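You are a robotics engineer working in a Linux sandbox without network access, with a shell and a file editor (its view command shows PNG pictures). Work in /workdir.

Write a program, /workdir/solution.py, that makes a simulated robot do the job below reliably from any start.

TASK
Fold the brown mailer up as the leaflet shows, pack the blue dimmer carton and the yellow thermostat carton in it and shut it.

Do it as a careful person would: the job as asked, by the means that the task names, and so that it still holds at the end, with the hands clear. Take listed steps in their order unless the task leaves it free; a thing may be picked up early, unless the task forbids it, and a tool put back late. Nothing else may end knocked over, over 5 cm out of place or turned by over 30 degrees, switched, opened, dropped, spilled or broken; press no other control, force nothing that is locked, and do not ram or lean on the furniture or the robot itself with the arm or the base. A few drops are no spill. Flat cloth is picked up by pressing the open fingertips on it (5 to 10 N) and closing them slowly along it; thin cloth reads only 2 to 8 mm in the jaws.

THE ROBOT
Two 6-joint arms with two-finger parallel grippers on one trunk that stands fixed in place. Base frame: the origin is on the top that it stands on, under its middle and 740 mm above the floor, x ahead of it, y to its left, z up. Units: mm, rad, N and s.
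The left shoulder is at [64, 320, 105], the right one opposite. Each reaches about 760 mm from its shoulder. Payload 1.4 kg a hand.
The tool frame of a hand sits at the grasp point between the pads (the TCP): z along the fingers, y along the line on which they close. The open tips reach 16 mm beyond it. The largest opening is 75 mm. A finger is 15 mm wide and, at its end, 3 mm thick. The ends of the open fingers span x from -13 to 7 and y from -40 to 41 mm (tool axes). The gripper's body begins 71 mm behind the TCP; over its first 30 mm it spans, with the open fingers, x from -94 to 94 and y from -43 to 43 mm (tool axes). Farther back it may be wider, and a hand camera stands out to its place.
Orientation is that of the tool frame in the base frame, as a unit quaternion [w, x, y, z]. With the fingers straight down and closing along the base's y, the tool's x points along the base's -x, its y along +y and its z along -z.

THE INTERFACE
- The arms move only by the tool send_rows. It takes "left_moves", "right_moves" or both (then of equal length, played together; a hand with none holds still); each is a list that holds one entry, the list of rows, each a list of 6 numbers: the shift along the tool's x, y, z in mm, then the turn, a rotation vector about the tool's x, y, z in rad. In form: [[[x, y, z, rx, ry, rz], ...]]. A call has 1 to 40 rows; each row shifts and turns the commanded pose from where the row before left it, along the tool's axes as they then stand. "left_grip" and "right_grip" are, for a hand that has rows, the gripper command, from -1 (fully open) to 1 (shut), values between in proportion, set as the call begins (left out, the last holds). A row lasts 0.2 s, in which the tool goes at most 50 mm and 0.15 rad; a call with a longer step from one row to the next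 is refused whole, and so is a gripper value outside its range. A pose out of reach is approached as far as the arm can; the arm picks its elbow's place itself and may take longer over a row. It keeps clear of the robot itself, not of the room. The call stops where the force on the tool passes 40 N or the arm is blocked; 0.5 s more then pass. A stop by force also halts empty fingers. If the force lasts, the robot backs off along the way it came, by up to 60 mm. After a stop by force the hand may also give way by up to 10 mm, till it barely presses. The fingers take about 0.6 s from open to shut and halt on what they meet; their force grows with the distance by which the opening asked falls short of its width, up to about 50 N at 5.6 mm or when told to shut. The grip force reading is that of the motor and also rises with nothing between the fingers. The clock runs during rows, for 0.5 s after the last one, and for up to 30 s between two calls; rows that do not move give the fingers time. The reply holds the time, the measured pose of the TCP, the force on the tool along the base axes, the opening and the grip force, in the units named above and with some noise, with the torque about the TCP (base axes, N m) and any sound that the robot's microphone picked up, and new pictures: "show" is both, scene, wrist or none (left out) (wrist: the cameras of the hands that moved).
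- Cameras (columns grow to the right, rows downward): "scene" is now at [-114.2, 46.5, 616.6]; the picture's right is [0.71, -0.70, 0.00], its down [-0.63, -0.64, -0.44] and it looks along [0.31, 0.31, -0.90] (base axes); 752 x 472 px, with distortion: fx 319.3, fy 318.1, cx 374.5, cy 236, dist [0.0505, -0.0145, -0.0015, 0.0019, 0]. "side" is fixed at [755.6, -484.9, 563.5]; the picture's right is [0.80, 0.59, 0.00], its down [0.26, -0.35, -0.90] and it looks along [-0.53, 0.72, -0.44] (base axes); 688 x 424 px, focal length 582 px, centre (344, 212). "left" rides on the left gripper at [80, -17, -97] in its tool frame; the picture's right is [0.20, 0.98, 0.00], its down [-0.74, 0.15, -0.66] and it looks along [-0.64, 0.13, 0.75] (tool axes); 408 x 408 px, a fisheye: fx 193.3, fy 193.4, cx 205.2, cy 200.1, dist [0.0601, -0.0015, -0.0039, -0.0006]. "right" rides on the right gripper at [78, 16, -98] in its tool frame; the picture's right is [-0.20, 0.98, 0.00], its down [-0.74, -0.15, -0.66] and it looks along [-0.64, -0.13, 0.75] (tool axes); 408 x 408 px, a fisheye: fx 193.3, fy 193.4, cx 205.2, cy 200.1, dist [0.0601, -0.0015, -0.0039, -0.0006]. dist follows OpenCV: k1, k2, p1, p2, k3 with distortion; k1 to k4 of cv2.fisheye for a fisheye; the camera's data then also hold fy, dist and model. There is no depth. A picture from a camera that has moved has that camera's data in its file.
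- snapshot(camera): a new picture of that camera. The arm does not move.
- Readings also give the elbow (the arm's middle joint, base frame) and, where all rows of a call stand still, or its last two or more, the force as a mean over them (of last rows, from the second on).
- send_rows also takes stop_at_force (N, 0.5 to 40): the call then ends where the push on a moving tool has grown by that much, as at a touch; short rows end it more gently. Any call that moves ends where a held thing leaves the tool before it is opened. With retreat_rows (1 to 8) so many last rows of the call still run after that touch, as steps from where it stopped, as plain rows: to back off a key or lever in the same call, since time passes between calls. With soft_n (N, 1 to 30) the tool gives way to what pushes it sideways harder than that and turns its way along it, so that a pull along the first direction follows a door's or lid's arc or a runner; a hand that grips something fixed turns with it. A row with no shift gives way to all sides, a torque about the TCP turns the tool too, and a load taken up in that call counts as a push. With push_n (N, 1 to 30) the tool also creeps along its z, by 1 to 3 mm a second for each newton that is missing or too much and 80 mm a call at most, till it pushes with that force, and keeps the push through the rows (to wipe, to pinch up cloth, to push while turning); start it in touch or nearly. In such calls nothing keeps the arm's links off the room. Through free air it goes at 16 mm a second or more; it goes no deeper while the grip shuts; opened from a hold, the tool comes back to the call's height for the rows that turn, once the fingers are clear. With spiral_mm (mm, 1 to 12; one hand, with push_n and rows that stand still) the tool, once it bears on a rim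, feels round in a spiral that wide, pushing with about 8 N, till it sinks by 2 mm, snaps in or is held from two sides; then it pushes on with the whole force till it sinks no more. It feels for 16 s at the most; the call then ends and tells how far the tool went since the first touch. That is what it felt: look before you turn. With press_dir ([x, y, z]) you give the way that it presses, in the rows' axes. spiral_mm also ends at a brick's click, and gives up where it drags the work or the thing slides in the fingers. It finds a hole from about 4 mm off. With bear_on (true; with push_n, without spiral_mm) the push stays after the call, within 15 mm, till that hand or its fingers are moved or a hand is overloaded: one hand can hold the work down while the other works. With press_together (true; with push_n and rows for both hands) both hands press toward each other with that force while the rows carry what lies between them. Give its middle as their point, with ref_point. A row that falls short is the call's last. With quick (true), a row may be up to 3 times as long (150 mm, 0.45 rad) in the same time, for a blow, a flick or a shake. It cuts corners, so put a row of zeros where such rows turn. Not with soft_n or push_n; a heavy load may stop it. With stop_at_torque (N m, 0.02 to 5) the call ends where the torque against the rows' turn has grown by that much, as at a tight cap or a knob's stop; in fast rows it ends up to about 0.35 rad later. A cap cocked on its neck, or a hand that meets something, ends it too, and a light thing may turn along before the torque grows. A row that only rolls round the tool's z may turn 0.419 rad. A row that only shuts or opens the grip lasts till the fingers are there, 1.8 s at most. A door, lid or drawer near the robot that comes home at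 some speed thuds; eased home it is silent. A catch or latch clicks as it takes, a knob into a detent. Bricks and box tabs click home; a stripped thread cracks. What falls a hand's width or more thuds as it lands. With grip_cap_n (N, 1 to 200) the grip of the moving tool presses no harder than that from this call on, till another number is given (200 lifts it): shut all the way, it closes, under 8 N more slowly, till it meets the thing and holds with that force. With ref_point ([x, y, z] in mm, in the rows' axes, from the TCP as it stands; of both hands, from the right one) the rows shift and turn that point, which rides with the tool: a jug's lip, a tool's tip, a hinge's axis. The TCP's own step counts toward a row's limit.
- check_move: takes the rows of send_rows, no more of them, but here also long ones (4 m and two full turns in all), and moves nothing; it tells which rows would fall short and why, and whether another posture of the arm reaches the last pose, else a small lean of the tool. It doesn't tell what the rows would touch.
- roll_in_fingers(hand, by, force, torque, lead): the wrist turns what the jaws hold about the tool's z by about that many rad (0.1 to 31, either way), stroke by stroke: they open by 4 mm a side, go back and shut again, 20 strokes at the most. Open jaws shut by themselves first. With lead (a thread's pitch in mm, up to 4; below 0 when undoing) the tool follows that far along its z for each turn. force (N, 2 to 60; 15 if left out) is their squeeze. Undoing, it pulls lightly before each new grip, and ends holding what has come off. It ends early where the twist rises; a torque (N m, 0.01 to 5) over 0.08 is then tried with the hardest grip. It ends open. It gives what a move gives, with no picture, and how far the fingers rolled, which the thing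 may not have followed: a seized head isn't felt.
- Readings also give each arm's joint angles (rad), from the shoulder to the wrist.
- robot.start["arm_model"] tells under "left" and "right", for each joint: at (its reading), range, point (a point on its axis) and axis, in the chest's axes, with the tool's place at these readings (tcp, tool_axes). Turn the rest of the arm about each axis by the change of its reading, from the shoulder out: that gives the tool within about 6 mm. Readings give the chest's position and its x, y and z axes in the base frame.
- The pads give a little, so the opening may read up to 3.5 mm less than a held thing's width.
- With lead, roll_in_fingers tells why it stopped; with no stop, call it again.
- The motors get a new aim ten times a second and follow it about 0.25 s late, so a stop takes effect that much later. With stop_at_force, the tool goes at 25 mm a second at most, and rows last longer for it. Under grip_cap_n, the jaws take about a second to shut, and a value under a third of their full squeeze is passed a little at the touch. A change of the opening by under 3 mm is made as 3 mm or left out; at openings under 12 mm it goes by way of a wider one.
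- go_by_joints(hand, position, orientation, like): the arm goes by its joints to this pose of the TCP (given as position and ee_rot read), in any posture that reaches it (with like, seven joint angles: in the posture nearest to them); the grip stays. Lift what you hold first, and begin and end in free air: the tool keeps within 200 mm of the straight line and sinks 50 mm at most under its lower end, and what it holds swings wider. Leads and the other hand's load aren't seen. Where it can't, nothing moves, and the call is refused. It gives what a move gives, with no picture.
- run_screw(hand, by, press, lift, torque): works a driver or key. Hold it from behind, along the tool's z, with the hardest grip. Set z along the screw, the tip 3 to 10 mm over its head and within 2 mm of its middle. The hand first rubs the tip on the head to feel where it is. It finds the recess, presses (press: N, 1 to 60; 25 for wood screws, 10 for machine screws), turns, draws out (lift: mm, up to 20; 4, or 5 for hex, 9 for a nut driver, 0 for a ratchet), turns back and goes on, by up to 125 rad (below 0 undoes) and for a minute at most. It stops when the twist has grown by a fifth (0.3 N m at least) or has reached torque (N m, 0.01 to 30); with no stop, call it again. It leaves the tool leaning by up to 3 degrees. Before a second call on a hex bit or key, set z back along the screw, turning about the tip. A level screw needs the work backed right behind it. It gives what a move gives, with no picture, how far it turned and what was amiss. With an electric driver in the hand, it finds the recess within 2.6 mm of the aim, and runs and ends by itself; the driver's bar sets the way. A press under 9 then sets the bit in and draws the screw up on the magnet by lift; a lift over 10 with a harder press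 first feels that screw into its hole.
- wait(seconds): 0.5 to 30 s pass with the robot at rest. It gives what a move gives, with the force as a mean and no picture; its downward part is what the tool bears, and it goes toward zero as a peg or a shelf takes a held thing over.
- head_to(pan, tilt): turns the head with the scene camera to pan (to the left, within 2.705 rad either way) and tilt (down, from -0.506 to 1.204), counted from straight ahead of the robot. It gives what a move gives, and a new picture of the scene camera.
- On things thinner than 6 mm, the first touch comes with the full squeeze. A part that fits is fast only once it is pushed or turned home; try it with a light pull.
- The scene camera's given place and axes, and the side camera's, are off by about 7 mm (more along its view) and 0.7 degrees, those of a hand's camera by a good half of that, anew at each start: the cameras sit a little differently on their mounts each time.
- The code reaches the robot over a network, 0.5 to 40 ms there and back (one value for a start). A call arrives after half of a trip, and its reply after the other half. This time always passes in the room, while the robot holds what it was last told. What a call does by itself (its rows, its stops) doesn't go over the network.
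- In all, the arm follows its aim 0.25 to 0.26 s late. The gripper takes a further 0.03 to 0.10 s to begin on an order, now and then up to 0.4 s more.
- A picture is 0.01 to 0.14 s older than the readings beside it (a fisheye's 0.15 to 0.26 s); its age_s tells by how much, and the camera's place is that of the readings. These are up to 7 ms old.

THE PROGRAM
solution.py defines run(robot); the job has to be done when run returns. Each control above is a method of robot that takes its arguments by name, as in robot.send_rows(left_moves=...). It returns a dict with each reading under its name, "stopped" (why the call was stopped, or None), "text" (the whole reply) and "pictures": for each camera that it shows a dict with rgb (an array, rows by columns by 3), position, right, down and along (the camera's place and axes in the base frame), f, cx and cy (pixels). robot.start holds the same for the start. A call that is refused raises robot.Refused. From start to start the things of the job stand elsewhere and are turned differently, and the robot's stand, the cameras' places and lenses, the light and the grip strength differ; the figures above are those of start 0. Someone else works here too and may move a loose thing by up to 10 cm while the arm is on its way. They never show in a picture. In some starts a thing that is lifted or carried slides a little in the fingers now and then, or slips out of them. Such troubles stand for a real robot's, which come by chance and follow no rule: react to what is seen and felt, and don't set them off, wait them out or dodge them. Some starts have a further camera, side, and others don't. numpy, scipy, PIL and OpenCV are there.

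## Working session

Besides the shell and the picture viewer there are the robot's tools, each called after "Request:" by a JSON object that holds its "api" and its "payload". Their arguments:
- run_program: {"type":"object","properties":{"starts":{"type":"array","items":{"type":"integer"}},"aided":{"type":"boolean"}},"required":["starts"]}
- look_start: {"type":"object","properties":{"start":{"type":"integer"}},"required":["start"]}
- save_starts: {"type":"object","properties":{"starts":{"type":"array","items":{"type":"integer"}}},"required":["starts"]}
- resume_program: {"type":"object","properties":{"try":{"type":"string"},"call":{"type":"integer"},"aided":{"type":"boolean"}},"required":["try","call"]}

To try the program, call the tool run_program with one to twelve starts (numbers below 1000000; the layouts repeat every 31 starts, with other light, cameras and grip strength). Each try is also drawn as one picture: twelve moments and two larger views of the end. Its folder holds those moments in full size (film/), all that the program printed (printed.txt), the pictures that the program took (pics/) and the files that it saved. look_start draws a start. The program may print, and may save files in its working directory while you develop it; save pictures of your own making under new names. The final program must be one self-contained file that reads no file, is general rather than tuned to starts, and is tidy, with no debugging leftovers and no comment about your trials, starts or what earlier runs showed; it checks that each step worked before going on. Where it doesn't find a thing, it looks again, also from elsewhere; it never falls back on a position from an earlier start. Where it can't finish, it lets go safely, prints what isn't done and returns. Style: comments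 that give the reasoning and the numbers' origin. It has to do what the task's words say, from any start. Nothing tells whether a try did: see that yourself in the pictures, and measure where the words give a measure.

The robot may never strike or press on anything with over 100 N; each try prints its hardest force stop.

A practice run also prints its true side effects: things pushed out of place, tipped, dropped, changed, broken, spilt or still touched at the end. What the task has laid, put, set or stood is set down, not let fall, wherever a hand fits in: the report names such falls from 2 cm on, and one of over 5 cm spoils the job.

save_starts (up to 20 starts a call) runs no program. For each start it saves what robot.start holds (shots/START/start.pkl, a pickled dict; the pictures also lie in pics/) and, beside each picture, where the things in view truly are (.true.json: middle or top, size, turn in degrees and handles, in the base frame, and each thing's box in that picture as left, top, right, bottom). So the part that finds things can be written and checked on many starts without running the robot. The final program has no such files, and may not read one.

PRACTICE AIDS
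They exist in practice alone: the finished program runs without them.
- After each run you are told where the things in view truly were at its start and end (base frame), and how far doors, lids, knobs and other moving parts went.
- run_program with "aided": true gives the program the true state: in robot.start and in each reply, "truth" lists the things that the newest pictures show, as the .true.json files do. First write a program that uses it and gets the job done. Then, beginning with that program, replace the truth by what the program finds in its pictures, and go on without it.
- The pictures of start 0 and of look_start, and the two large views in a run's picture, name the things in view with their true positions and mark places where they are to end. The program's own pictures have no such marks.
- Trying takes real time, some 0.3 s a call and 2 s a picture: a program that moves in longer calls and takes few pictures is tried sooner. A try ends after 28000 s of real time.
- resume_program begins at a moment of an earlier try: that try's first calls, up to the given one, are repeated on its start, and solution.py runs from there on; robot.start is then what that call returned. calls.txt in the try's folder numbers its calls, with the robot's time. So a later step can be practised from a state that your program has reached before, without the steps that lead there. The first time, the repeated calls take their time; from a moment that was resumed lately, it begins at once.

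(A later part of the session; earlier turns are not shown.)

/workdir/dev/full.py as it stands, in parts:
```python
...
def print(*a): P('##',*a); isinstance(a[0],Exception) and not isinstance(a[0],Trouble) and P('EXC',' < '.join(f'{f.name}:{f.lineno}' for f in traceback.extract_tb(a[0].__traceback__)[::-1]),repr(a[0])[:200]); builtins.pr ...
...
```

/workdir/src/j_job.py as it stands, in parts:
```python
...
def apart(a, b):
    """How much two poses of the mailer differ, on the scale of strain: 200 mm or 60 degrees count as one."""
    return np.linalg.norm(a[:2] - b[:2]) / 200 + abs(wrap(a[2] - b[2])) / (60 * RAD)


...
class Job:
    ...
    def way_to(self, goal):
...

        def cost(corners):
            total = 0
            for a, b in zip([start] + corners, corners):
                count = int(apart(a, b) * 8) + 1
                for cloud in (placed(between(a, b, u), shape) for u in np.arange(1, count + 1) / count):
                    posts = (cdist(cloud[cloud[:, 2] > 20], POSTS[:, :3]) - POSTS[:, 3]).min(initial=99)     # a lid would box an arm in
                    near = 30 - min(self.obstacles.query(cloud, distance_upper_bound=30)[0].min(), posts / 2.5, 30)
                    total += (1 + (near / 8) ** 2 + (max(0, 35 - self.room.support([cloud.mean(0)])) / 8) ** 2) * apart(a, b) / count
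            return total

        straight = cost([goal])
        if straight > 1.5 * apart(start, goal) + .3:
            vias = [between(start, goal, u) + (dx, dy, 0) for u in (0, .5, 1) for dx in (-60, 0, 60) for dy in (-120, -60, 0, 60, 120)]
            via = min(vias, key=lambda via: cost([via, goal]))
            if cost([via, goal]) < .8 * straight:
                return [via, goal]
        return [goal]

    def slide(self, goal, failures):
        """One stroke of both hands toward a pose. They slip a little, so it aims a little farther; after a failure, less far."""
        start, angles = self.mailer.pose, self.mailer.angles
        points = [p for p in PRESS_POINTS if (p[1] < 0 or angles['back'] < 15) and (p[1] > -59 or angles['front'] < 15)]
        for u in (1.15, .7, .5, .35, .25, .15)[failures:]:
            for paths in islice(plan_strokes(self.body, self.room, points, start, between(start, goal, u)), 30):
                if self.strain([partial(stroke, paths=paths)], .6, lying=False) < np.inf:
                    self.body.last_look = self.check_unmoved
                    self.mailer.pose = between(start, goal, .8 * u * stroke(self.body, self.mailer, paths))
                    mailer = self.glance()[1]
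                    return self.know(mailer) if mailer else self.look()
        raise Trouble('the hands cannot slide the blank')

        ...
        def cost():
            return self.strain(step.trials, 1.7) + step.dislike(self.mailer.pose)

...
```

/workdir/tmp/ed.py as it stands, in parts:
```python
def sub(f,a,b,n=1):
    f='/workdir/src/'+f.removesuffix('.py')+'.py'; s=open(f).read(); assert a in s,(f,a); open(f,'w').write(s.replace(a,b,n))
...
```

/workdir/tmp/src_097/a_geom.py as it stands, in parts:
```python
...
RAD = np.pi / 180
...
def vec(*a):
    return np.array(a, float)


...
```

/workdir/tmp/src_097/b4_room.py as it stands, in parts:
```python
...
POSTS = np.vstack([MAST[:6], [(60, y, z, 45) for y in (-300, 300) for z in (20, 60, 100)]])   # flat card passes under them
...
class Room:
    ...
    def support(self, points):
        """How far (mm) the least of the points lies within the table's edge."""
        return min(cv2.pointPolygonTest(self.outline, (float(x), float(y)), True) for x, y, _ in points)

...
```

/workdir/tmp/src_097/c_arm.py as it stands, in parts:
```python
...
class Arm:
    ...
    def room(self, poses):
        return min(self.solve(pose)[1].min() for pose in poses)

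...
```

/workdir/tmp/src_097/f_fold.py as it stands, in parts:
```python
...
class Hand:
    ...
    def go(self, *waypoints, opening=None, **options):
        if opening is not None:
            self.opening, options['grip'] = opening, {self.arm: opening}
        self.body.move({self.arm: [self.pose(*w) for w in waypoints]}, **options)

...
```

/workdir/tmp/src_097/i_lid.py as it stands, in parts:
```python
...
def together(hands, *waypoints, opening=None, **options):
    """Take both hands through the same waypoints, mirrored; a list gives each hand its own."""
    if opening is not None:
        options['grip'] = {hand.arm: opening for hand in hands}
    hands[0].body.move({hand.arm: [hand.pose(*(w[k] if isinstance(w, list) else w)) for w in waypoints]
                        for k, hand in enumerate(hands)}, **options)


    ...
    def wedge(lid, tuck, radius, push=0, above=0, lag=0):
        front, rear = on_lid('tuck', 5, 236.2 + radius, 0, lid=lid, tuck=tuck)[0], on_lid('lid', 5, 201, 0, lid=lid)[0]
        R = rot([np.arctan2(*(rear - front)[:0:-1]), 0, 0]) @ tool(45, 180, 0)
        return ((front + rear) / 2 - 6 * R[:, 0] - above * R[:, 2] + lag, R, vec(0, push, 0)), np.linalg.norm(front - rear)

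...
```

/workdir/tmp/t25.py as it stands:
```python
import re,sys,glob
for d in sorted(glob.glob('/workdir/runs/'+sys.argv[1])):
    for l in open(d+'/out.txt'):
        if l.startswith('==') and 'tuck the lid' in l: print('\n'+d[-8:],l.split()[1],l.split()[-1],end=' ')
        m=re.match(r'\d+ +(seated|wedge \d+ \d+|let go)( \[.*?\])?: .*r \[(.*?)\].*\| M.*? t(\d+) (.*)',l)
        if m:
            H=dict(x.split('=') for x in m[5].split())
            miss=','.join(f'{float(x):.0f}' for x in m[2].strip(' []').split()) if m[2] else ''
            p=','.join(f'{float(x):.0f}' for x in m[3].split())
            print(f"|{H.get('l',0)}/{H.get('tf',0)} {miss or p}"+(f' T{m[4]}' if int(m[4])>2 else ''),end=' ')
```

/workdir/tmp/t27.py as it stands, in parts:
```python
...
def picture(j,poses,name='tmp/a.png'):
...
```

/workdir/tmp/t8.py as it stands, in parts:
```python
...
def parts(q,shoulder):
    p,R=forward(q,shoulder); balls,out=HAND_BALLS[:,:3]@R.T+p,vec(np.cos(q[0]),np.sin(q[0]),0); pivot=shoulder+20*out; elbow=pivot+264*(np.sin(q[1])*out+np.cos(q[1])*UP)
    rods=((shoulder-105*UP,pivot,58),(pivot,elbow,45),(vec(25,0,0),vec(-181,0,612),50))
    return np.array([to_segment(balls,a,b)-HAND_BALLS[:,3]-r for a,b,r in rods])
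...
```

View /workdir/tmp/a.png

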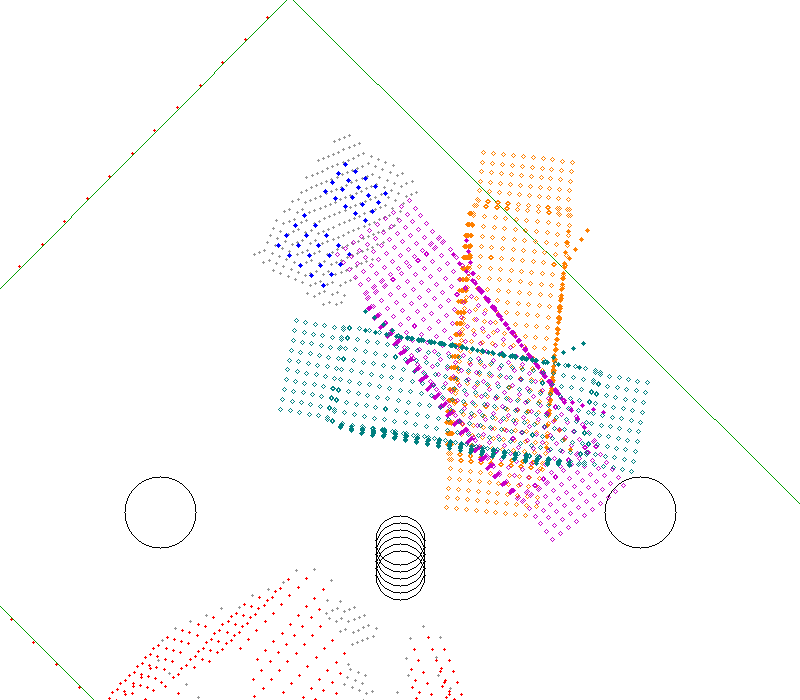

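```bash
cd /workdir && python3 tmp/t25.py '097_*' | cut -c1-200; cut -c1-170 runs/097_start142/out.txt | grep -v "^   [0-9]* t[0-9]* seen\|^survey\|plan.*here [0-9.]* cpu\|^[0-9]*       " | tail -18; cat src/i_lid.py
```

```text
start109 466 #1 |36/79 -1,-15,138 |38/92 -0,4,5 |41/112 0,7,8 |47/115 -2,1,9 |55/115 -4,1,8 |59/115 -10,6,12 |66/115 -8,6,9 |65/106 1,-32,85 
start139 791 #1 |33/69 -2,-2,151 |45/85 -3,5,5 |49/104 -3,6,9 |53/115 -5,0,9 |62/115 -5,-1,3 |65/115 -4,2,6 |69/115 -4,2,7 |69/103 -2,-32,81 
start142 488 #1 |36/78 0,-16,139 |38/94 -1,6,5 |40/114 -1,9,9 |46/115 -1,1,9 |55/115 -6,4,9 |60/115 -6,6,10 |68/115 -6,7,7 |65/106 2,-30,85 
start142 508 #2 |45/81 10,-32,118 |40/97 -6,9,13 |34/115 -6,14,18 |39/71 18,-14,106 
start142 524 #3 |46/74 -1,-22,130 |47/86 -3,4,4 |48/106 -2,4,6 |54/115 -4,-1,6 |62/115 -4,-1,1 |64/115 -4,3,7 |68/115 -4,3,9 |66/105 1,-31,84 
start145 475 #1 |38/77 -0,-17,137 |40/91 -2,3,3 |43/111 -1,6,7 |51/115 -2,-2,5 |58/115 -4,-0,7 |63/109 -8,2,11 |69/110 -7,3,9 |68/104 3,-33,84 
start148 460 #1 |35/72 -2,-8,145 |43/88 -2,6,6 |46/112 -2,8,9 |51/115 -6,2,10 |60/115 -6,1,5 |64/115 -4,5,5 |69/115 -2,6,7 |66/106 -2,-33,84 
start148 477 #2 |66/104 -1,-35,105 |66/104 0,9,4 |66/108 -1,2,4 |65/115 -3,-1,4 |64/115 -3,0,4 |68/114 -2,3,4 |72/114 -2,4,4 |68/103 -0,-34,82 
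start155 510 #1 |36/78 0,-16,141 |40/91 -1,5,6 |42/113 -1,8,8 |48/115 -3,1,9 |54/115 -5,2,10 |61/115 -7,5,10 |72/110 -8,3,5 |69/104 4,-37,82 
start157 487 #1 |36/77 1,-18,140 |38/92 0,4,5 |41/112 0,7,8 |50/115 -1,0,7 |54/115 -5,4,10 |60/115 -7,6,11 |70/110 -10,4,7 |67/104 5,-35,88 
start158 509 #1 |37/79 2,-16,139 |38/92 1,5,6 |42/111 2,9,10 |49/115 2,2,8 |56/115 -2,4,9 |63/115 -8,8,10 |72/112 -8,6,5 |69/103 4,-35,84 
start160 464 #1 |37/77 -0,-12,139 |41/91 -3,4,3 |44/111 -2,6,5 |50/115 -4,-1,6 |55/115 -5,1,9 |60/115 -7,5,12 |67/112 -8,4,10 |66/105 4,-30,84 
start166 484 #1 |37/77 -1,-12,139 |39/92 -1,7,5 |43/113 -1,9,8 |47/115 -6,2,12 |53/115 -7,2,13 |60/115 -10,4,14 |72/114 -4,4,3 |69/108 2,-29,87 
start169 494 #1 |36/78 1,-15,140 |38/94 -2,5,4 |42/113 -2,7,7 |49/115 -3,-1,7 |55/115 -6,1,11 |62/115 -8,3,10 |71/115 -7,2,6 |68/106 3,-31,88 
start178 496 #1 |36/78 0,-14,138 |38/93 -1,5,5 |40/112 -0,8,8 |47/115 -4,1,9 |52/115 -6,4,12 |58/115 -11,7,15 |69/113 -5,6,6 |67/105 4,-29,87 
== 442 t1019 fold the wings and the tuck #1
481 t1122 seen [348.  -5.] -90 d0.004 s0.87 e[ 4.4 -0.1] -0.3 f88 b90 t67 w+104 w-103 L[-1, 1]
== 481 t1122 lower the lid #1
488 t1151 seen [348.   7.] -90 d0.008 s0.83 e[ 4.2 -0.4] -0.4 f89 b89 l35 t67 w+98(103) w-97 L[-1, 1]
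== 488 t1151 tuck the lid in #1
  !! call 497 tuck the lid in: stopped in row 2 (right hand): the held thing left the tool; the commanded pose is now the measured one
508 t1197 seen [342. -14.] -87 d0.004 s0.90 e[ 3.9 -0.4] 0.0 f89 b91 l53 t17 w+98(103) w-91(101) L[-1, 1]
== 508 t1197 tuck the lid in #2
520 t1230 seen [335.  -1.] -89 d0.004 s0.88 e[6.7 0.1] -0.4 f88 b86 l76 w+98(103) w-87(101) L[-1, 1]
== 520 t1230 press the lid shut #1
## the mailer has been moved
524 t1243 seen [306.  24.] -97 d0.006 s0.92 e[ 3.9 -0.2] -0.2 f89 b91 l40 t93 w+91(103) w-87(101) L[-1, 1]
== 524 t1243 tuck the lid in #3
541 t1287 seen [304.  11.] -95 d0.000 s1.00 e[ 5.  -0.6] 0.1 f88 b93 l64 t103 w+90 w-83(101) L[-1, 1]
== 541 t1287 press the lid shut #2
549 t1315 seen [303.  11.] -95 d0.000 s1.00 e[4.4 0. ] -0.1 f86 b93 l91 t94 w+90 w-80(101) L[-1, 1]
## The mailer is folded, packed and shut.
calls 549 t 1315.2 cpu 148 08:37:06


# ------------------------------------------------------------------ the lid

# Where the creased tuck rests. Much flatter, a push on it would lower the lid rather than bend it; near 90 degrees it would
# lack the spring against the front wall that alone keeps the lid shut.
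TUCK = 71


def on_lid(panel, x, y, z=MID, wing=0, **angles):
    """A point of the flat blank, and the turn of its panel, once the box stands and the lid's creases are at `angles`."""
    R, t = panel_frames({'back': 89, 'wing+': wing, **angles})[panel]
    return R @ vec(x, y, z) + t, R


def from_the_side(slant):
    """Tool axes, on the flat blank, of jaws that come in along X; by `slant` they point toward the box."""
    return rot_z(slant * RAD) @ vec([0, 0, -1], [-1, 0, 0], [0, 1, 0])


def together(hands, *waypoints, opening=None, **options):
    """Take both hands through the same waypoints, mirrored; a list gives each hand its own."""
    if opening is not None:
        options['grip'] = {hand.arm: opening for hand in hands}
    hands[0].body.move({hand.arm: [hand.pose(*(w[k] if isinstance(w, list) else w)) for w in waypoints]
                        for k, hand in enumerate(hands)}, **options)


def on_wing(wing, x=104):
    point, R = on_lid('wing+', x, 178 + (x - 104) * .33, wing=wing)
    return point, R @ from_the_side(18)


def take_wing(hand):
    angle = min(hand.mailer.angles['wing' + SIGN[hand.side]], 60)
    hand.reach(*on_wing(angle, 165), 55)
    hand.go(on_wing(angle), step=15)
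    hand.grip(*on_wing(angle), 'wing')


def crease_tuck(hand):
    """Twist the tuck over from the side, so far that it rests at TUCK."""
    def gripped(angle, x=54):
        point, R = on_lid('tuck', x, 263, tuck=angle)
        return point, R @ from_the_side(2)

    hand.reach(*gripped(0, 102), 60)
    hand.go(gripped(0), step=15)
    hand.grip(*gripped(0), 'tuck')
    hand.go(*((*gripped(a), -3 * UP) for a in np.linspace(0, TUCK / .58, 6)), step=10, rest=SET)
    hand.body.note('twisted')
    hand.go(*(gripped(TUCK + a) for a in (35, 18, 2)), step=10)
    hand.go(gripped(TUCK + 2), opening=36, rest=2)
    hand.go(gripped(TUCK + 2, 100))
    hand.mailer.angles['tuck'] = TUCK


def fold_wings(hands, flat):
    """Fold each wing flat on to the lid, from where it springs back to square. The other hand holds the box."""
    def astride(x, ahead, push=0):
        point, R = on_lid('lid', x, 178, MID + ahead)
        return point, R @ from_the_side(12), vec(-push, 0, -1)

    body = hands[0].body
    for hand in sorted(hands, key=lambda hand: hand in flat):
        if hand in flat:
            hand.go(*((*on_wing(a), -1.5 * UP) for a in (30, 60, 85, 110, 85, 58)), step=12)
            hand.go(on_wing(56), opening=30, rest=2)
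            hand.go(on_wing(56, 160), (vec(150, 10, 135), on_wing(25)[1]), astride(140, 5)[:2], step=18, rest=0)
        else:
            hand.reach(*astride(140, 5)[:2], 50)
        body.note('released')
        for x, ahead, opening, push in ((110, 5, 50, 0), (85, 5, 50, 3), (65, 5, 50, 4), (50, 8, 36, 4), (45, 6, 20, 2), (45, 1.5, 0, 0)):
            hand.go(astride(x, ahead, push), opening=opening, step=8, rest=2)
        body.note('pinched')
    body.wait(5)
    together(hands, astride(45, 8), opening=36, rest=2)
    together(hands, astride(70, 5), astride(125, 5), step=12)
    body.note('wings done')
    hands[0].mailer.angles.update({'wing+': 95, 'wing-': 95})


def fold_lid_flaps(body, mailer):
    hands = [hand_at(body, mailer, side) for side in (1, -1)]
    flat = [hand for hand in hands if mailer.angles['wing' + SIGN[hand.side]] < 75]
    for hand in flat[::-1]:
        if hand is hands[0] and mailer.angles['tuck'] < 35:
            crease_tuck(hand)
        take_wing(hand)
    fold_wings(hands, flat)


def lower_lid(body, mailer):
    """Break the lid's crease, which takes the wings inside the walls. The fingers' straight edge lies across the lid's
    corner and slides on it, so that the push is too steep to shift the box."""
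    hand, across = hand_at(body, mailer, 1), (62, 140, -40, 0)

    def on_corner(lid, above=0):
        R = tool(*across[:3])
        return on_lid('lid', 20, 236.2, 0, lid=lid)[0] + (15 + lid / 4) * R[:, 2] - 6 * R[:, 0] + above * UP, across

    hand.reach(*on_corner(0, 25))
    hand.go(*((*on_corner(lid), vec(0, -.4, -1) * force) for lid, force in ((3, 3), (15, 5), (26, 5), (36, 4), (46, 3))), step=8)
    hand.body.note('lid 46')
    hand.go((*on_corner(54), vec(0, 0, -2)), step=8, rest=SET)
    hand.body.note('lid 54')
    hand.go(on_corner(45, 10), on_corner(33, 30), step=10)
    mailer.angles['lid'] = 34


def tuck_in(body, mailer):
    """Straddle the corner of lid and tuck. The front finger bends the tuck till it clears the front wall, the rear one
    brings the lid down. The box is too light to bend the tuck against, so the other hand stands behind it."""
    def wedge(lid, tuck, radius, push=0, above=0, lag=0):
        front, rear = on_lid('tuck', 5, 236.2 + radius, 0, lid=lid, tuck=tuck)[0], on_lid('lid', 5, 201, 0, lid=lid)[0]
        R = rot([np.arctan2(*(rear - front)[:0:-1]), 0, 0]) @ tool(45, 180, 0)
        return ((front + rear) / 2 - 6 * R[:, 0] - above * R[:, 2] + lag, R, vec(0, push, 0)), np.linalg.norm(front - rear)

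    hand, stop = (hand_at(body, mailer, side) for side in (1, -1))
    behind, leaning = vec(15, 64, 46), rot([-20 * RAD, 0, 0]) @ tool(50, 180, 0)
    stop.reach(behind + vec(20, 25, 25), leaning)
    stop.go((behind, leaning), step=10)
    first, lag = mailer.angles['lid'], np.zeros(3)
    (point, R, _), width = wedge(first, TUCK, 52, above=30)
    hand.reach(point, R, width)
    hand.go(wedge(first, TUCK, 52)[0], wedge(first + 4, TUCK + 3, 52, .5)[0], step=8)
    hand.body.note('seated')
    # The tuck's edge passes the front wall's top at 62 degrees of the lid, and has to be bent to 102 by then.
    for lid, tuck, radius, push in ((41, 86, 51, 1.5), (46, 102, 47, 2.5), (52, 117, 42, 3), (60, 117, 38, 3), (68, 113, 34, 2.5),
                                    (74, 111, 32, 2)):
        lid = max(lid, first + 4)
        waypoint, width = wedge(lid, tuck, radius, push, lag=lag)
        together((hand, stop), [waypoint, (behind, leaning, vec(0, -push, 0))], grip={hand.arm: width}, step=6, rest=2)
        miss = hand.miss(*wedge(lid, tuck, radius)[0][:2])
        hand.body.note(f'wedge {lid:.0f} {tuck} {miss}')
        if miss[1] > 12:
            break                                                     # the front finger has slipped over the corner
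        if tuck > 110:                                                # the soft arm falls short by some 10 mm
            lag -= .8 * np.clip(miss, -12, 12) * (1, 0, 1)
    else:
        body.wait(4)
    together((hand, stop), [wedge(lid, tuck, radius, above=2, lag=lag)[0], (behind + vec(0, 5, 0), leaning)], grip={hand.arm: width + 18}, step=8)
    hand.body.note('let go')
    together((hand, stop), [wedge(lid - 2, tuck, radius + 3, above=60)[0], (behind + vec(60, 25, 60), leaning)], step=12)
    mailer.angles.update({'lid': 70, 'tuck': 105} if lid > 70 else {'lid': first, 'tuck': TUCK})


def press_shut(body, mailer):
    """Press the lid home and hold it till its crease has set."""
    hand, upright = hand_at(body, mailer, 1), (10, 160, -60, 0)

    def on_top(lid, force=0, above=0):
        return on_lid('lid', 5, 215, -2, lid=lid)[0] + above * UP, upright, -force * UP

    lid = mailer.angles['lid']
    hand.reach(*on_top(lid, above=25)[:2])
    hand.go(on_top(lid), on_top(82, 6), on_top(90, 12), step=6, rest=SET)
    hand.body.note('pressed')
    hand.go(on_top(90), on_top(90, above=10), step=3, rest=0)
    hand.go(on_top(90, above=55))
    mailer.angles.update(lid=90, tuck=91)
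```

```bash
cd /workdir && python3 tmp/lg.py 097_start142 492 508 | grep -v "^[0-9]* t[0-9]* [a-z]* *|  *$" | cut -c1-210; python3 tmp/lg.py 097_start166 488 501 | grep -v "^[0-9]* t[0-9]* [a-z]* *|  *$" | cut -c1-210; ls runs/097_start142/pics | tail -8
```

```text
492 t1165  | l -16,68,45 e-2,0,-1 F1,3,0 w0 | r 25,-10,165 e3,-2,1 F2,-7,-4 w75 | M=344,7,-90 rfe=90 rwt=84 row=90 riw=95 fw=90 rbe=90 bw=91 lfe=90 rlw=103 low=90 l=30 lbe=90 tf=68 llw=101 lwt=82 liw=98  
493 t1167  | r 0,-16,139 e0,-2,2 F-1,2,1 w75 | l=36 tf=78  
494 t1168  | l -17,64,46 e-1,5,-0 F0,6,-0 w0 | r -1,-12,134 e-1,-4,2 F-1,4,3 w66 | l=38 tf=94  
495 t1170  | l -16,64,46 e-1,10,0 F0,5,0 w0 | r 0,-8,127 e-2,-6,2 F-2,3,4 w55 | M=343,7,-90 l=40 tf=114  
496 t1172  | l -15,63,46 e-1,15,0 F0,8,0 w0 | r 0,-17,119 e-3,-16,-1 F-1,0,4 w44 g2 | M=345,8,-90 l=46 tf=115  
497 t1173  | l -12,69,45 e0,21,-1 F0,-1,-1 w0 | r -2,-23,116 e-8,-14,14 F2,-4,-2 w39 | M=346,10,-90 l=50  stopped in row 2 (right hand): the held thing left
498 t1174 go_b | l -11,68,44 e0,0,-1 F-1,-2,-0 w0 | r -1,-23,117 e0,1,1 F-1,0,-0 w40 | M=347,11,-90 tf=113  
499 t1175 go_b |   
500 t1177  | l -10,63,46 e0,19,0 F0,5,0 w0 | r 0,-24,108 e-9,-12,6 F-2,-1,4 w40 g4 | M=350,12,-90 l=55 tf=115  
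501 t1178  | l -10,63,46 e0,17,0 F-1,-1,-1 w0 | r -1,-27,100 e-14,-7,15 F0,-3,6 w40 g4 | l=60  
502 t1180  | l -10,63,47 e0,15,1 F0,3,0 w0 | r -1,-30,88 e-19,-3,23 F-1,-2,5 w40 g3 | M=351,12,-90 l=68  
504 t1186  | l -11,67,47 e0,0,1 F-1,0,-0 w0 | r 2,-30,85 e-20,7,31 F-3,0,5 w58 | M=351,11,-90 l=65 tf=106  
505 t1188  | l -91,104,107 e-1,-1,1 F0,-4,-0 w0 | r 18,-48,118 e-2,0,1 F0,1,-0 w59 | M=337,-13,-87 l=52 tf=84  
506 t1193  | M=338,-14,-87 l=40 tf=71  
488 t1158  | l -12,72,43 e2,2,-3 F1,4,-0 w0 | r 24,-5,166 e2,2,2 F-1,0,1 w75 | M=246,10,-90 rfe=90 fw=90 row=90 rwt=85 lfe=90 riw=94 low=90 rbe=90 bw=91 lwt=82 liw=98 lbe=90 rlw=103 l=31 llw=101 tf=62  
489 t1160  | r -1,-12,139 e-1,1,2 F-3,7,4 w75 | l=37 tf=77  
490 t1162  | l -12,64,42 e3,7,-3 F-1,-1,-1 w0 | r 0,-13,134 e0,-2,2 F-2,3,3 w66 | M=249,10,-90 l=39 tf=92  
491 t1163  | l -11,63,42 e4,13,-3 F0,2,-1 w0 | r 1,-10,126 e-1,-4,2 F-1,1,3 w55 | M=249,11,-90 l=43 tf=113  
492 t1165  | l -9,69,43 e5,21,-3 F-1,3,0 w0 | r -1,-21,118 e-7,-17,1 F-1,-2,5 w44 | M=249,13,-90 l=48 tf=114  stopped in row 4 (right hand): the held thing left
493 t1165 go_b | l -9,70,42 e0,1,-0 F0,-3,0 w0 | r -1,-21,118 e0,0,0 F-1,0,0 w44 |   
494 t1166 go_b |   
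495 t1168  | l -10,63,44 e2,17,-2 F0,-2,-2 w0 | r 0,-18,121 e-7,-13,4 F1,-4,3 w43 | M=250,15,-91 l=47 tf=115  
496 t1169  | r 0,-23,113 e-14,-11,16 F2,-4,6 w41 g5 | M=251,16,-91 bw=90 liw=97 l=53  
497 t1171  | l -6,69,44 e1,21,-1 F-1,1,-1 w0 | r -1,-29,105 e-25,-8,29 F1,-3,6 w40 | M=252,21,-92 bw=91 l=58  stopped in row 6 (right hand): the held thing left
498 t1172 go_b | l -6,69,44 e0,0,-0 F0,-1,-1 w0 | r -1,-29,105 e0,0,-0 F1,0,0 w40 |   
499 t1173 go_b |   
500 t1174  | l -7,63,46 e1,16,0 F0,1,-1 w0 | r 0,-27,103 e-22,-6,27 F-5,-3,5 w41 | M=252,19,-91 l=60  
501 t1176  | l -6,64,46 e2,13,0 F-1,-1,-1 w0 | r 1,-31,84 e-24,-3,27 F-1,-2,5 w41 | M=253,16,-88 l=72 tf=114  
562_scene.json
562_scene.png
577_scene.json
577_scene.png
579_scene.json
579_scene.png
585_scene.json
585_scene.png
```

```bash
cd /workdir && cat src/b2_model.py src/b3_see.py
```

```text
# ------------------------------------------------------------------ the hinged mailer

def mirrored(half):
    return half + [(-x, y) for x, y in half[::-1]]


def panel_table():
    """name: (parent, a point of the crease, direction away from it, outline), all on the flat blank.
    Side panels are named with + or - for their side."""
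    ear = [(90, 63), (145, 64.5), (145, 103.5), (119.5, 117.3), (90, 119.5)]
    table = {'floor': (None, (0, 59), (0, -1), mirrored([(93.3, -59), (93.3, 59)])),
             'front': ('floor', (0, -59), (0, -1), mirrored([(90, -121.3), (90, -59)])),
             'back': ('floor', (0, 59), (0, 1), mirrored([(90, 59), (90, 122)])),
             'lid': ('back', (0, 122), (0, 1), mirrored([(82.2, 122), (82.2, 236.2)])),
             'tuck': ('lid', (0, 236.2), (0, 1), mirrored([(77, 236.2), (77, 270), (74, 281), (66, 289), (55, 291.5)]))}
    for s, side in ((1, '+'), (-1, '-')):
        for name, parent, x, outline in (
                ('front ear', 'front', 90, [(x, -y) for x, y in ear]), ('back ear', 'back', 90, ear),
                ('outer', 'floor', 93.3, [(93.3, -60), (156.3, -60), (156.3, 60), (93.3, 60)]),
                ('top', 'outer' + side, 156.3, [(156.3, -58), (163.1, -56), (163.1, 56), (156.3, 58)]),
                ('inner', 'top' + side, 163.1, [(163.1, -56), (223, -53), (223, 53), (163.1, 56)]),
                ('wing', 'lid', 82.2, [(82.2, 124), (100, 129), (116, 143.5), (128, 160), (135.5, 173), (135.5, 208),
                                       (82.2, 227.3)])):
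            table[name + side] = (parent, (s * x, 0), (s, 0), [(s * x, y) for x, y in outline])
    return table


PANELS = panel_table()
MID = 1.5                                # the creases lie in the middle of the card


def panel_frames(angles):
    """For each panel the turn and shift that take its flat points to mailer axes; angles in degrees."""
    frames = {None: (np.eye(3), np.zeros(3))}
    for name, (parent, point, away, _) in PANELS.items():
        (R, t), point = frames[parent], vec(*point, MID)
        fold = rot(vec(away[1], -away[0], 0) * angles.get(name, 0) * RAD)
        frames[name] = (R @ fold, t + R @ (point - fold @ point))
    return frames


def on_panel(angles, name, x, y, z=MID):
    R, t = panel_frames(angles)[name]
    return R @ vec(x, y, z) + t


def panel_cloud(outline, spacing=14):
    """Points all over a flat panel."""
    corners = np.array(outline, np.float32)
    (x0, y0), (x1, y1) = corners.min(0), corners.max(0)
    grid = [(x, y) for x in np.linspace(x0, x1, int((x1 - x0) / spacing) + 2)
            for y in np.linspace(y0, y1, int((y1 - y0) / spacing) + 2)]
    return np.array([(x, y, MID) for x, y in grid if cv2.pointPolygonTest(corners, (float(x), float(y)), True) > -4])


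CLOUDS = {name: panel_cloud(panel[3]) for name, panel in PANELS.items()}


SIGN = {1: '+', -1: '-'}


def side_creases(side):
    return [name + SIGN[side] for name in ('front ear', 'back ear', 'outer', 'top', 'inner')]


class Mailer:
    """What is known of the mailer: its pose (x, y, yaw), its creases' angles in degrees, and which sides are locked."""

    def __init__(self, pose, angles=None, locked=()):
        self.pose, self.angles, self.locked = np.array(pose, float), dict.fromkeys(PANELS, 0) | (angles or {}), set(locked)

    def copy(self, angles=None):
        return Mailer(self.pose, self.angles | (angles or {}), self.locked)

    def lock(self, side):
        self.locked.add(side)
        self.angles.update(dict.fromkeys(side_creases(side) + ['front', 'back'], 90))

    def cloud(self):
        frames = panel_frames(self.angles)
        return placed(self.pose, np.vstack([points @ frames[name][0].T + frames[name][1] for name, points in CLOUDS.items()]))

    def spreads(self):
        """The creases that are free to move, and by how much (degrees) a fit may turn each at one go."""
        fixed = ['floor'] + [name for side in self.locked for name in side_creases(side)]
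        return {name: 1 if self.locked and name in ('front', 'back') else 5 for name in PANELS if name not in fixed}

    def choices(self):
        """For each loose part, all the ways in which it may stand."""
        parts = [] if self.locked else [[{name: a, 'floor': 0} for a in range(0, 110, 6)] for name in ('back', 'front')]
        if not self.locked and self.angles['back'] < 62:               # the lid may outweigh the floor and tip it up
            parts.append([{'floor': a, 'back': a, 'front': b} for a in range(0, 45, 4) for b in range(0, 61, 10)])
        shutting = len(self.locked) == 2
        parts.append([{'lid': a, 'tuck': b} for a in range(-12, 97 if shutting else 25, 6) for b in range(-15, 125 if shutting else 35, 12)])
        for side, sign in SIGN.items():
            if shutting:
                parts.append([{'wing' + sign: a} for a in range(0, 130, 10)])
            if side not in self.locked:
                parts += [[{ear + sign: a} for a in range(-24, 110, 8)] for ear in ('front ear', 'back ear')]
                # The two creases at a side wall's top lie so close that only the sum of their angles shows.
                parts.append([{'outer' + sign: a, 'top' + sign: b / 2, 'inner' + sign: b / 2}
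                              for a in range(0, 91, 10) for b in range(0, 181 if a > 60 else 131, 10)])
        return parts

# ------------------------------------------------------------------ seeing the mailer

SLABS = {name: vec(*((x, y, z) for x, y in panel[3] for z in (.4, 2.6))) for name, panel in PANELS.items()}


class Plan:
    """A picture redrawn on a level plane, in square cells. The grid is laid askew, so that no edge of a thing that
    stands square to the robot runs along it."""

    def __init__(self, view, points, margin, cell, height=0):
        self.eye, self.cell, self.height, self.axes, self.corner = view.t, cell, height, rot_z(.4), np.zeros(2)
        spots = self.cells(points)
        self.corner = spots.min(0) - margin / cell
        u, v = np.meshgrid(*(np.arange(n) for n in np.ptp(spots, axis=0) + 2 * margin / cell))
        self.points = self.place(np.dstack([u, v]))
        self.pixels = view.project(self.points).astype(np.float32)
        self.colour = self.redraw(view.smooth)
        self.seen = self.redraw(np.ones(view.smooth.shape[:2])) > .99
        red, yellow = tints(self.colour)
        self.warmth, lit = red + yellow, self.colour.max(2) > 35
        self.green = lit & (red < -.09) & (yellow > -.05)
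        self.blue = lit & (yellow < -.22) & (red < -.17)
        self.yellow = lit & (yellow > .68) & (red < .4)

    def redraw(self, image):
        return cv2.remap(image.astype(np.float32), self.pixels, None, cv2.INTER_LINEAR)

    def grown(self, mask, by):
        disc = cv2.getStructuringElement(cv2.MORPH_ELLIPSE, (2 * int(np.ceil(by / self.cell)) + 1,) * 2)
        return cv2.dilate(np.uint8(mask), disc) > 0

    def filled(self, mask, by):
        """A mask without its holes and gaps of up to twice `by` mm."""
        return ~self.grown(~self.grown(mask, by), by)

    def cells(self, points):
        """The cells in which points show."""
        rays = np.asarray(points) - self.eye
        return ((self.eye + rays * (self.height - self.eye[2]) / rays[..., 2:]) @ self.axes)[..., :2] / self.cell - self.corner

    def place(self, cells):
        return ((np.asarray(cells) + self.corner) * self.cell) @ self.axes[:, :2].T + self.height * UP

    def covered(self, *clouds):
        """The cells behind convex things, each given by points that span it."""
        mask = np.zeros(self.seen.shape, np.uint8)
        for points in clouds:
            cv2.fillConvexPoly(mask, cv2.convexHull(np.int32(self.cells(points) * 16)), 1, shift=4)
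        return mask > 0

    def behind(self, balls):
        rays = self.points[::3, ::3] - self.eye
        rays, mask = rays / np.linalg.norm(rays, axis=2, keepdims=True), np.zeros(rays.shape[:2], bool)
        for ball in balls:
            to = ball[:3] - self.eye
            mask = mask | (rays @ to > np.sqrt(max(to @ to - (ball[3] + 8) ** 2, 0)))
        return cv2.resize(np.uint8(mask), self.seen.shape[::-1], interpolation=cv2.INTER_NEAREST) > 0

    def draw(self, pose, angles):
        """For each cell the number of the mailer's panel that shows there, or 0."""
        frames, turn = panel_frames(angles), rot_z(pose[2])
        labels, heights = np.zeros(self.seen.shape, np.uint8), np.zeros(self.seen.shape, np.float32)
        foot = self.cells(self.eye * (1, 1, 0))
        for k, (name, slab) in enumerate(SLABS.items()):
            R, t = frames[name]
            corners = (slab @ R.T + t) @ turn.T + (pose[0], pose[1], 0)
            spots = self.cells(corners)
            (x0, y0), (x1, y1) = (np.clip(ends, 0, labels.shape[::-1]).astype(int) for ends in (spots.min(0), spots.max(0) + 2))
            if x1 > x0 and y1 > y0:
                mask = np.zeros((y1 - y0, x1 - x0), np.uint8)
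                cv2.fillConvexPoly(mask, cv2.convexHull(np.int32((spots - (x0, y0)) * 16)), 1, shift=4)
                # How far a plane is enlarged on the plan changes linearly from cell to cell, and tells what lies on top.
                normal, scale = turn @ R[:, 2], self.eye[2] / (self.eye[2] - corners[:, 2])
                a, b, c = self.axes.T @ normal / (normal @ (corners.mean(0) - self.eye) + 1e-6) * (self.cell, self.cell, -self.eye[2])
                near = np.clip(np.float32(a * (np.arange(x0, x1) - foot[0]) + c) + np.float32(b * (np.arange(y0, y1) - foot[1]))[:, None],
                               scale.min(), scale.max())
                on_top = (mask > 0) & (near > heights[y0:y1, x0:x1])
                heights[y0:y1, x0:x1][on_top], labels[y0:y1, x0:x1][on_top] = near[on_top], k + 1
        return labels


BLOCK, CAP, GAIN = 12, .3, 3.5


class Sighting:
    """Fits the hinged mailer to a picture of the head camera: drawn, it has to cover the card and nothing else,
    and each panel has to be of one shade."""

    def __init__(self, view, points, margin, cell, others=()):
        plan = self.plan = Plan(view, points, margin, cell)
        # Card has a warmth of 0.44, the room's floor 0.14 and the top -0.06: an edge lies half way.
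        around = np.clip(cv2.erode(plan.warmth, np.ones((9, 9))), -.06, .14)
        self.card = np.clip(((plan.warmth - around) / (.42 - around) - .5) * 2 + .5, 0, 1)
        arms = plan.behind(view.balls) & (self.card < .5) & ~plan.grown(plan.green, 3)
        hidden = arms | plan.filled(plan.blue | plan.yellow, 14) | plan.covered(*others)
        self.weight = np.float32(plan.seen & ~plan.grown(hidden, 4.5))
        self.shade, self.sure = np.log(plan.colour[..., 0] + 10), (self.weight > 0) & (self.card > .9)
        # Corners are dark, so shades are compared only within small blocks.
        rows, columns = np.indices(self.card.shape) // BLOCK
        self.blocks = (rows * (columns.max() + 1) + columns) * (len(PANELS) + 1)

    def misfit(self, pose, angles):
        """Two pictures: of wrong cover, and of shades that differ from their panel's."""
        labels = self.plan.draw(pose, angles)
        inside = (labels > 0) & self.sure
        panel, shade = self.blocks[inside] + labels[inside], self.shade[inside]
        uneven = np.zeros(labels.shape, np.float32)
        uneven[inside] = np.clip(shade - (np.bincount(panel, shade) / np.maximum(np.bincount(panel), 1))[panel], -CAP, CAP) * GAIN
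        return np.dstack([self.weight * ((labels > 0) - self.card), uneven])

    def cost(self, pose, angles):
        """The wrongly drawn area, in square millimetres."""
        return float((self.misfit(pose, angles) ** 2).sum()) * self.plan.cell ** 2

    def shift(self, mailer, turns):
        """Slide and turn the mailer as a whole to where it covers most card."""
        found, votes = [(0, mailer.pose)], self.weight * (2 * self.card - 1)
        for turn in turns:
            pose = mailer.pose + (0, 0, turn * RAD)
            labels = self.plan.draw(pose, mailer.angles)
            x, y, w, h = cv2.boundingRect(labels)
            _, score, _, spot = cv2.minMaxLoc(cv2.matchTemplate(votes, np.float32(labels[y:y + h, x:x + w] > 0), cv2.TM_CCORR))
            found.append((score, pose + self.plan.place(spot) - self.plan.place((x, y))))
        mailer.pose = max(found, key=lambda pair: pair[0])[1]

    def scan(self, mailer, expected):
        """Try each loose part all over its range. What does not show stays as it is expected to be."""
        for choices in mailer.choices():
            present = {name: mailer.angles[name] for name in choices[0]}
            mailer.angles.update(min([present] + choices, key=lambda choice: self.cost(mailer.pose, mailer.angles | choice) + sum(
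                3 * min(abs(angle - expected[name]), 40) for name, angle in choice.items())))

    def refine(self, mailer, spreads, blurs):
        """Gauss-Newton on the pose and on the creases of `spreads`, which tells how far (degrees) each may be off."""
        names = list(spreads)
        start = x = np.r_[mailer.pose, [mailer.angles[name] for name in names]]
        prior = np.diag(np.r_[40, 40, .3, list(spreads.values())] ** -2.)
        steps = np.r_[1, 1, .008, [.6 if name in ('back', 'lid') else 1.5 for name in names]] * self.plan.cell / 2.25
        for blur in blurs:
            def blurred(x):
                misfit = self.misfit(x[:3], mailer.angles | dict(zip(names, x[3:])))
                return cv2.GaussianBlur(misfit, (0, 0), blur)[::2, ::2].ravel()

            miss = blurred(x)
            J = np.array([blurred(x + step) - blurred(x - step) for step in np.diag(steps * blur)]).T / (2 * steps * blur)
            x = x - np.linalg.solve(J.T @ J + prior, J.T @ miss + prior @ (x - start))
        mailer.pose = x[:3]
        mailer.angles.update(zip(names, x[3:]))

    def doubt(self, mailer):
        """The part of the drawn mailer that lies on no card, or card next to it that it leaves out; and the part that shows."""
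        drawn = self.plan.draw(mailer.pose, mailer.angles) > 0
        wrong = self.weight * abs(drawn - self.card) * self.plan.grown(drawn, 25)
        shown = (self.weight * drawn).sum()
        return (~self.plan.grown(wrong < .5, 3)).sum() / (shown + 1), shown / (drawn.sum() + 1)


def see_mailer(view, guesses, others):
    """The mailer that explains a picture best, beginning from each of the guesses, and its sighting."""
    rough = Sighting(view, np.vstack([guess.cloud() for guess in guesses]), 150, 3.5, others)
    found = []
    for guess in guesses:
        for turns in ((), range(-36, 37, 4)):             # either it has stayed in its place, or it has not
            mailer = guess.copy()
            rough.shift(mailer, turns)
            for _ in range(2):
                rough.scan(mailer, guess.angles)
                rough.refine(mailer, {}, (2, 1.5))
            rough.refine(mailer, mailer.spreads(), (1.5,))
            found.append((rough.cost(mailer.pose, mailer.angles) + 60 * len(found), mailer, guess))
    _, mailer, guess = min(found, key=lambda entry: entry[0])
    fine = Sighting(view, mailer.cloud(), 50, 1.5, others)
    fine.refine(mailer, mailer.spreads(), (3, 2))
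    fine.scan(mailer, guess.angles)
    fine.refine(mailer, mailer.spreads(), (2, 1.5, 1.5))
    return mailer, fine


def follow_mailer(view, known, others):
    """The same for a mailer that may have been moved, but not folded. It stays put unless elsewhere fits much better."""
    rough = Sighting(view, known.cloud(), 150, 3.5, others)
    stayed, moved = known.copy(), known.copy()
    rough.shift(moved, range(-36, 37, 4))
    for mailer in (stayed, moved):
        rough.refine(mailer, {}, (2, 1.5))
    mailer = moved if rough.cost(moved.pose, moved.angles) < rough.cost(stayed.pose, stayed.angles) - 600 else stayed
    fine = Sighting(view, mailer.cloud(), 50, 2, others)
    fine.refine(mailer, {}, (3, 2, 1.5))
    return mailer, fine
```

```bash
cd /workdir && python3 - <<'E'
import sys
sys.path.insert(0,'/workdir/tmp'); from ed import *
sub('b2_model',"""        parts.append([{'lid': a, 'tuck': b} for a in range(-12, 97 if shutting else 25, 6) for b in range(-15, 125 if shutting else 35, 12)])
""","""        # The lid is lowered only with its tuck creased; a flat tuck on a lower lid would show much the same outline.
        tucks = range(-15, 35, 12) if not shutting else range(57 if self.angles['lid'] > 22 else -15, 125, 12)
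        parts.append([{'lid': a, 'tuck': b} for a in range(-12, 97 if shutting else 25, 6) for b in tucks])
""")
sub('i_lid',"""(68, 113, 34, 2.5),
                                    (74, 111, 32, 2)):""","""(68, 113, 34, 2.5),
                                    (74, 111, 32, 2), (77, 109, 27, 2)):""")
sub('i_lid',"""    together((hand, stop), [wedge(lid - 2, tuck, radius + 3, above=60)[0], (behind + vec(60, 25, 60), leaning)], step=12)
""","""    hand.go(wedge(lid - 8, tuck, radius + 3, above=2)[0], step=10)    # while it presses on the lid, it would drag the box along
    together((hand, stop), [wedge(lid - 8, tuck, radius + 3, above=55)[0], (behind + vec(60, 25, 60), leaning)], step=12)
""")
between('j_job',"""        def cost(corners):""","""    def slide(self""","""        def cost(corners):
            total = 0
            for a, b in zip([start] + corners, corners):
                count = int(apart(a, b) * 8) + 1
                for cloud in (placed(between(a, b, u), shape) for u in np.arange(1, count + 1) / count):
                    posts = (cdist(cloud[cloud[:, 2] > 20], POSTS[:, :3]) - POSTS[:, 3]).min(initial=99)     # a lid would box an arm in
                    gaps = self.obstacles.query(cloud, distance_upper_bound=30)[0]
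                    near, tipping = 30 - min(gaps.min(), posts / 2.5, 30), max(0, 35 - self.room.support([cloud.mean(0)]))
                    total += (1 + (near / 8) ** 2 + (tipping / 8) ** 2 + (gaps < 10).sum()) * apart(a, b) / count
            return total

        straight = cost([goal])
        if straight > 1.5 * apart(start, goal) + .3:
            offsets = np.mgrid[-60:61:30, -120:121:30, :1].reshape(3, -1).T
            ways = [[between(start, goal, u) + off, goal] for u in (0, .5, 1) for off in offsets[::2]]
            # Or it is taken to where there is room to turn it on the spot.
            ways += [[np.r_[spot[:2], start[2]], np.r_[spot[:2], goal[2]], goal] for spot in between(start, goal, .5) + offsets]
            way = min(ways, key=cost)
            if cost(way) < .8 * straight:
                return [corner for corner in way[:-1] if apart(corner, start) > .1] + [goal]
        return [goal]

""")
E
sed -n '/def way_to/,/def slide/p' src/j_job.py | tail -8; cat tmp/ed.py; ./b.sh; cat >> tmp/t27.py <<'E'
    for w in way: print(w*[1,1,1/RAD])
    c=[j.mailer.pose]+way; picture(j,[between(a,b,u) for a,b in zip(c,c[1:]) for u in (.25,.5,.75,1)])
E
time python3 tmp/t27.py
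```

```text
            # Or it is taken to where there is room to turn it on the spot.
            ways += [[np.r_[spot[:2], start[2]], np.r_[spot[:2], goal[2]], goal] for spot in between(start, goal, .5) + offsets]
            way = min(ways, key=cost)
            if cost(way) < .8 * straight:
                return [corner for corner in way[:-1] if apart(corner, start) > .1] + [goal]
        return [goal]

    def slide(self, goal, failures):
def sub(f,a,b,n=1):
    f='/workdir/src/'+f.removesuffix('.py')+'.py'; s=open(f).read(); assert a in s,(f,a); open(f,'w').write(s.replace(a,b,n))
def between(f,a,b,new):
    f='/workdir/src/'+f.removesuffix('.py')+'.py'; s=open(f).read(); i=s.index(a); j=s.index(b,i) if b else len(s); open(f,'w').write(s[:i]+new+s[j:])
[array([ 267.84, -190.99,    3.04]), array([ 267.84, -190.99,   -1.75]), array([205.  , -80.  ,  -1.75])]
[ 267.84 -190.99  174.  ]
[ 267.84 -190.99 -100.  ]
[ 205.  -80. -100.]
real	0m1.773s
user	0m1.739s
sys	0m0.178s
```

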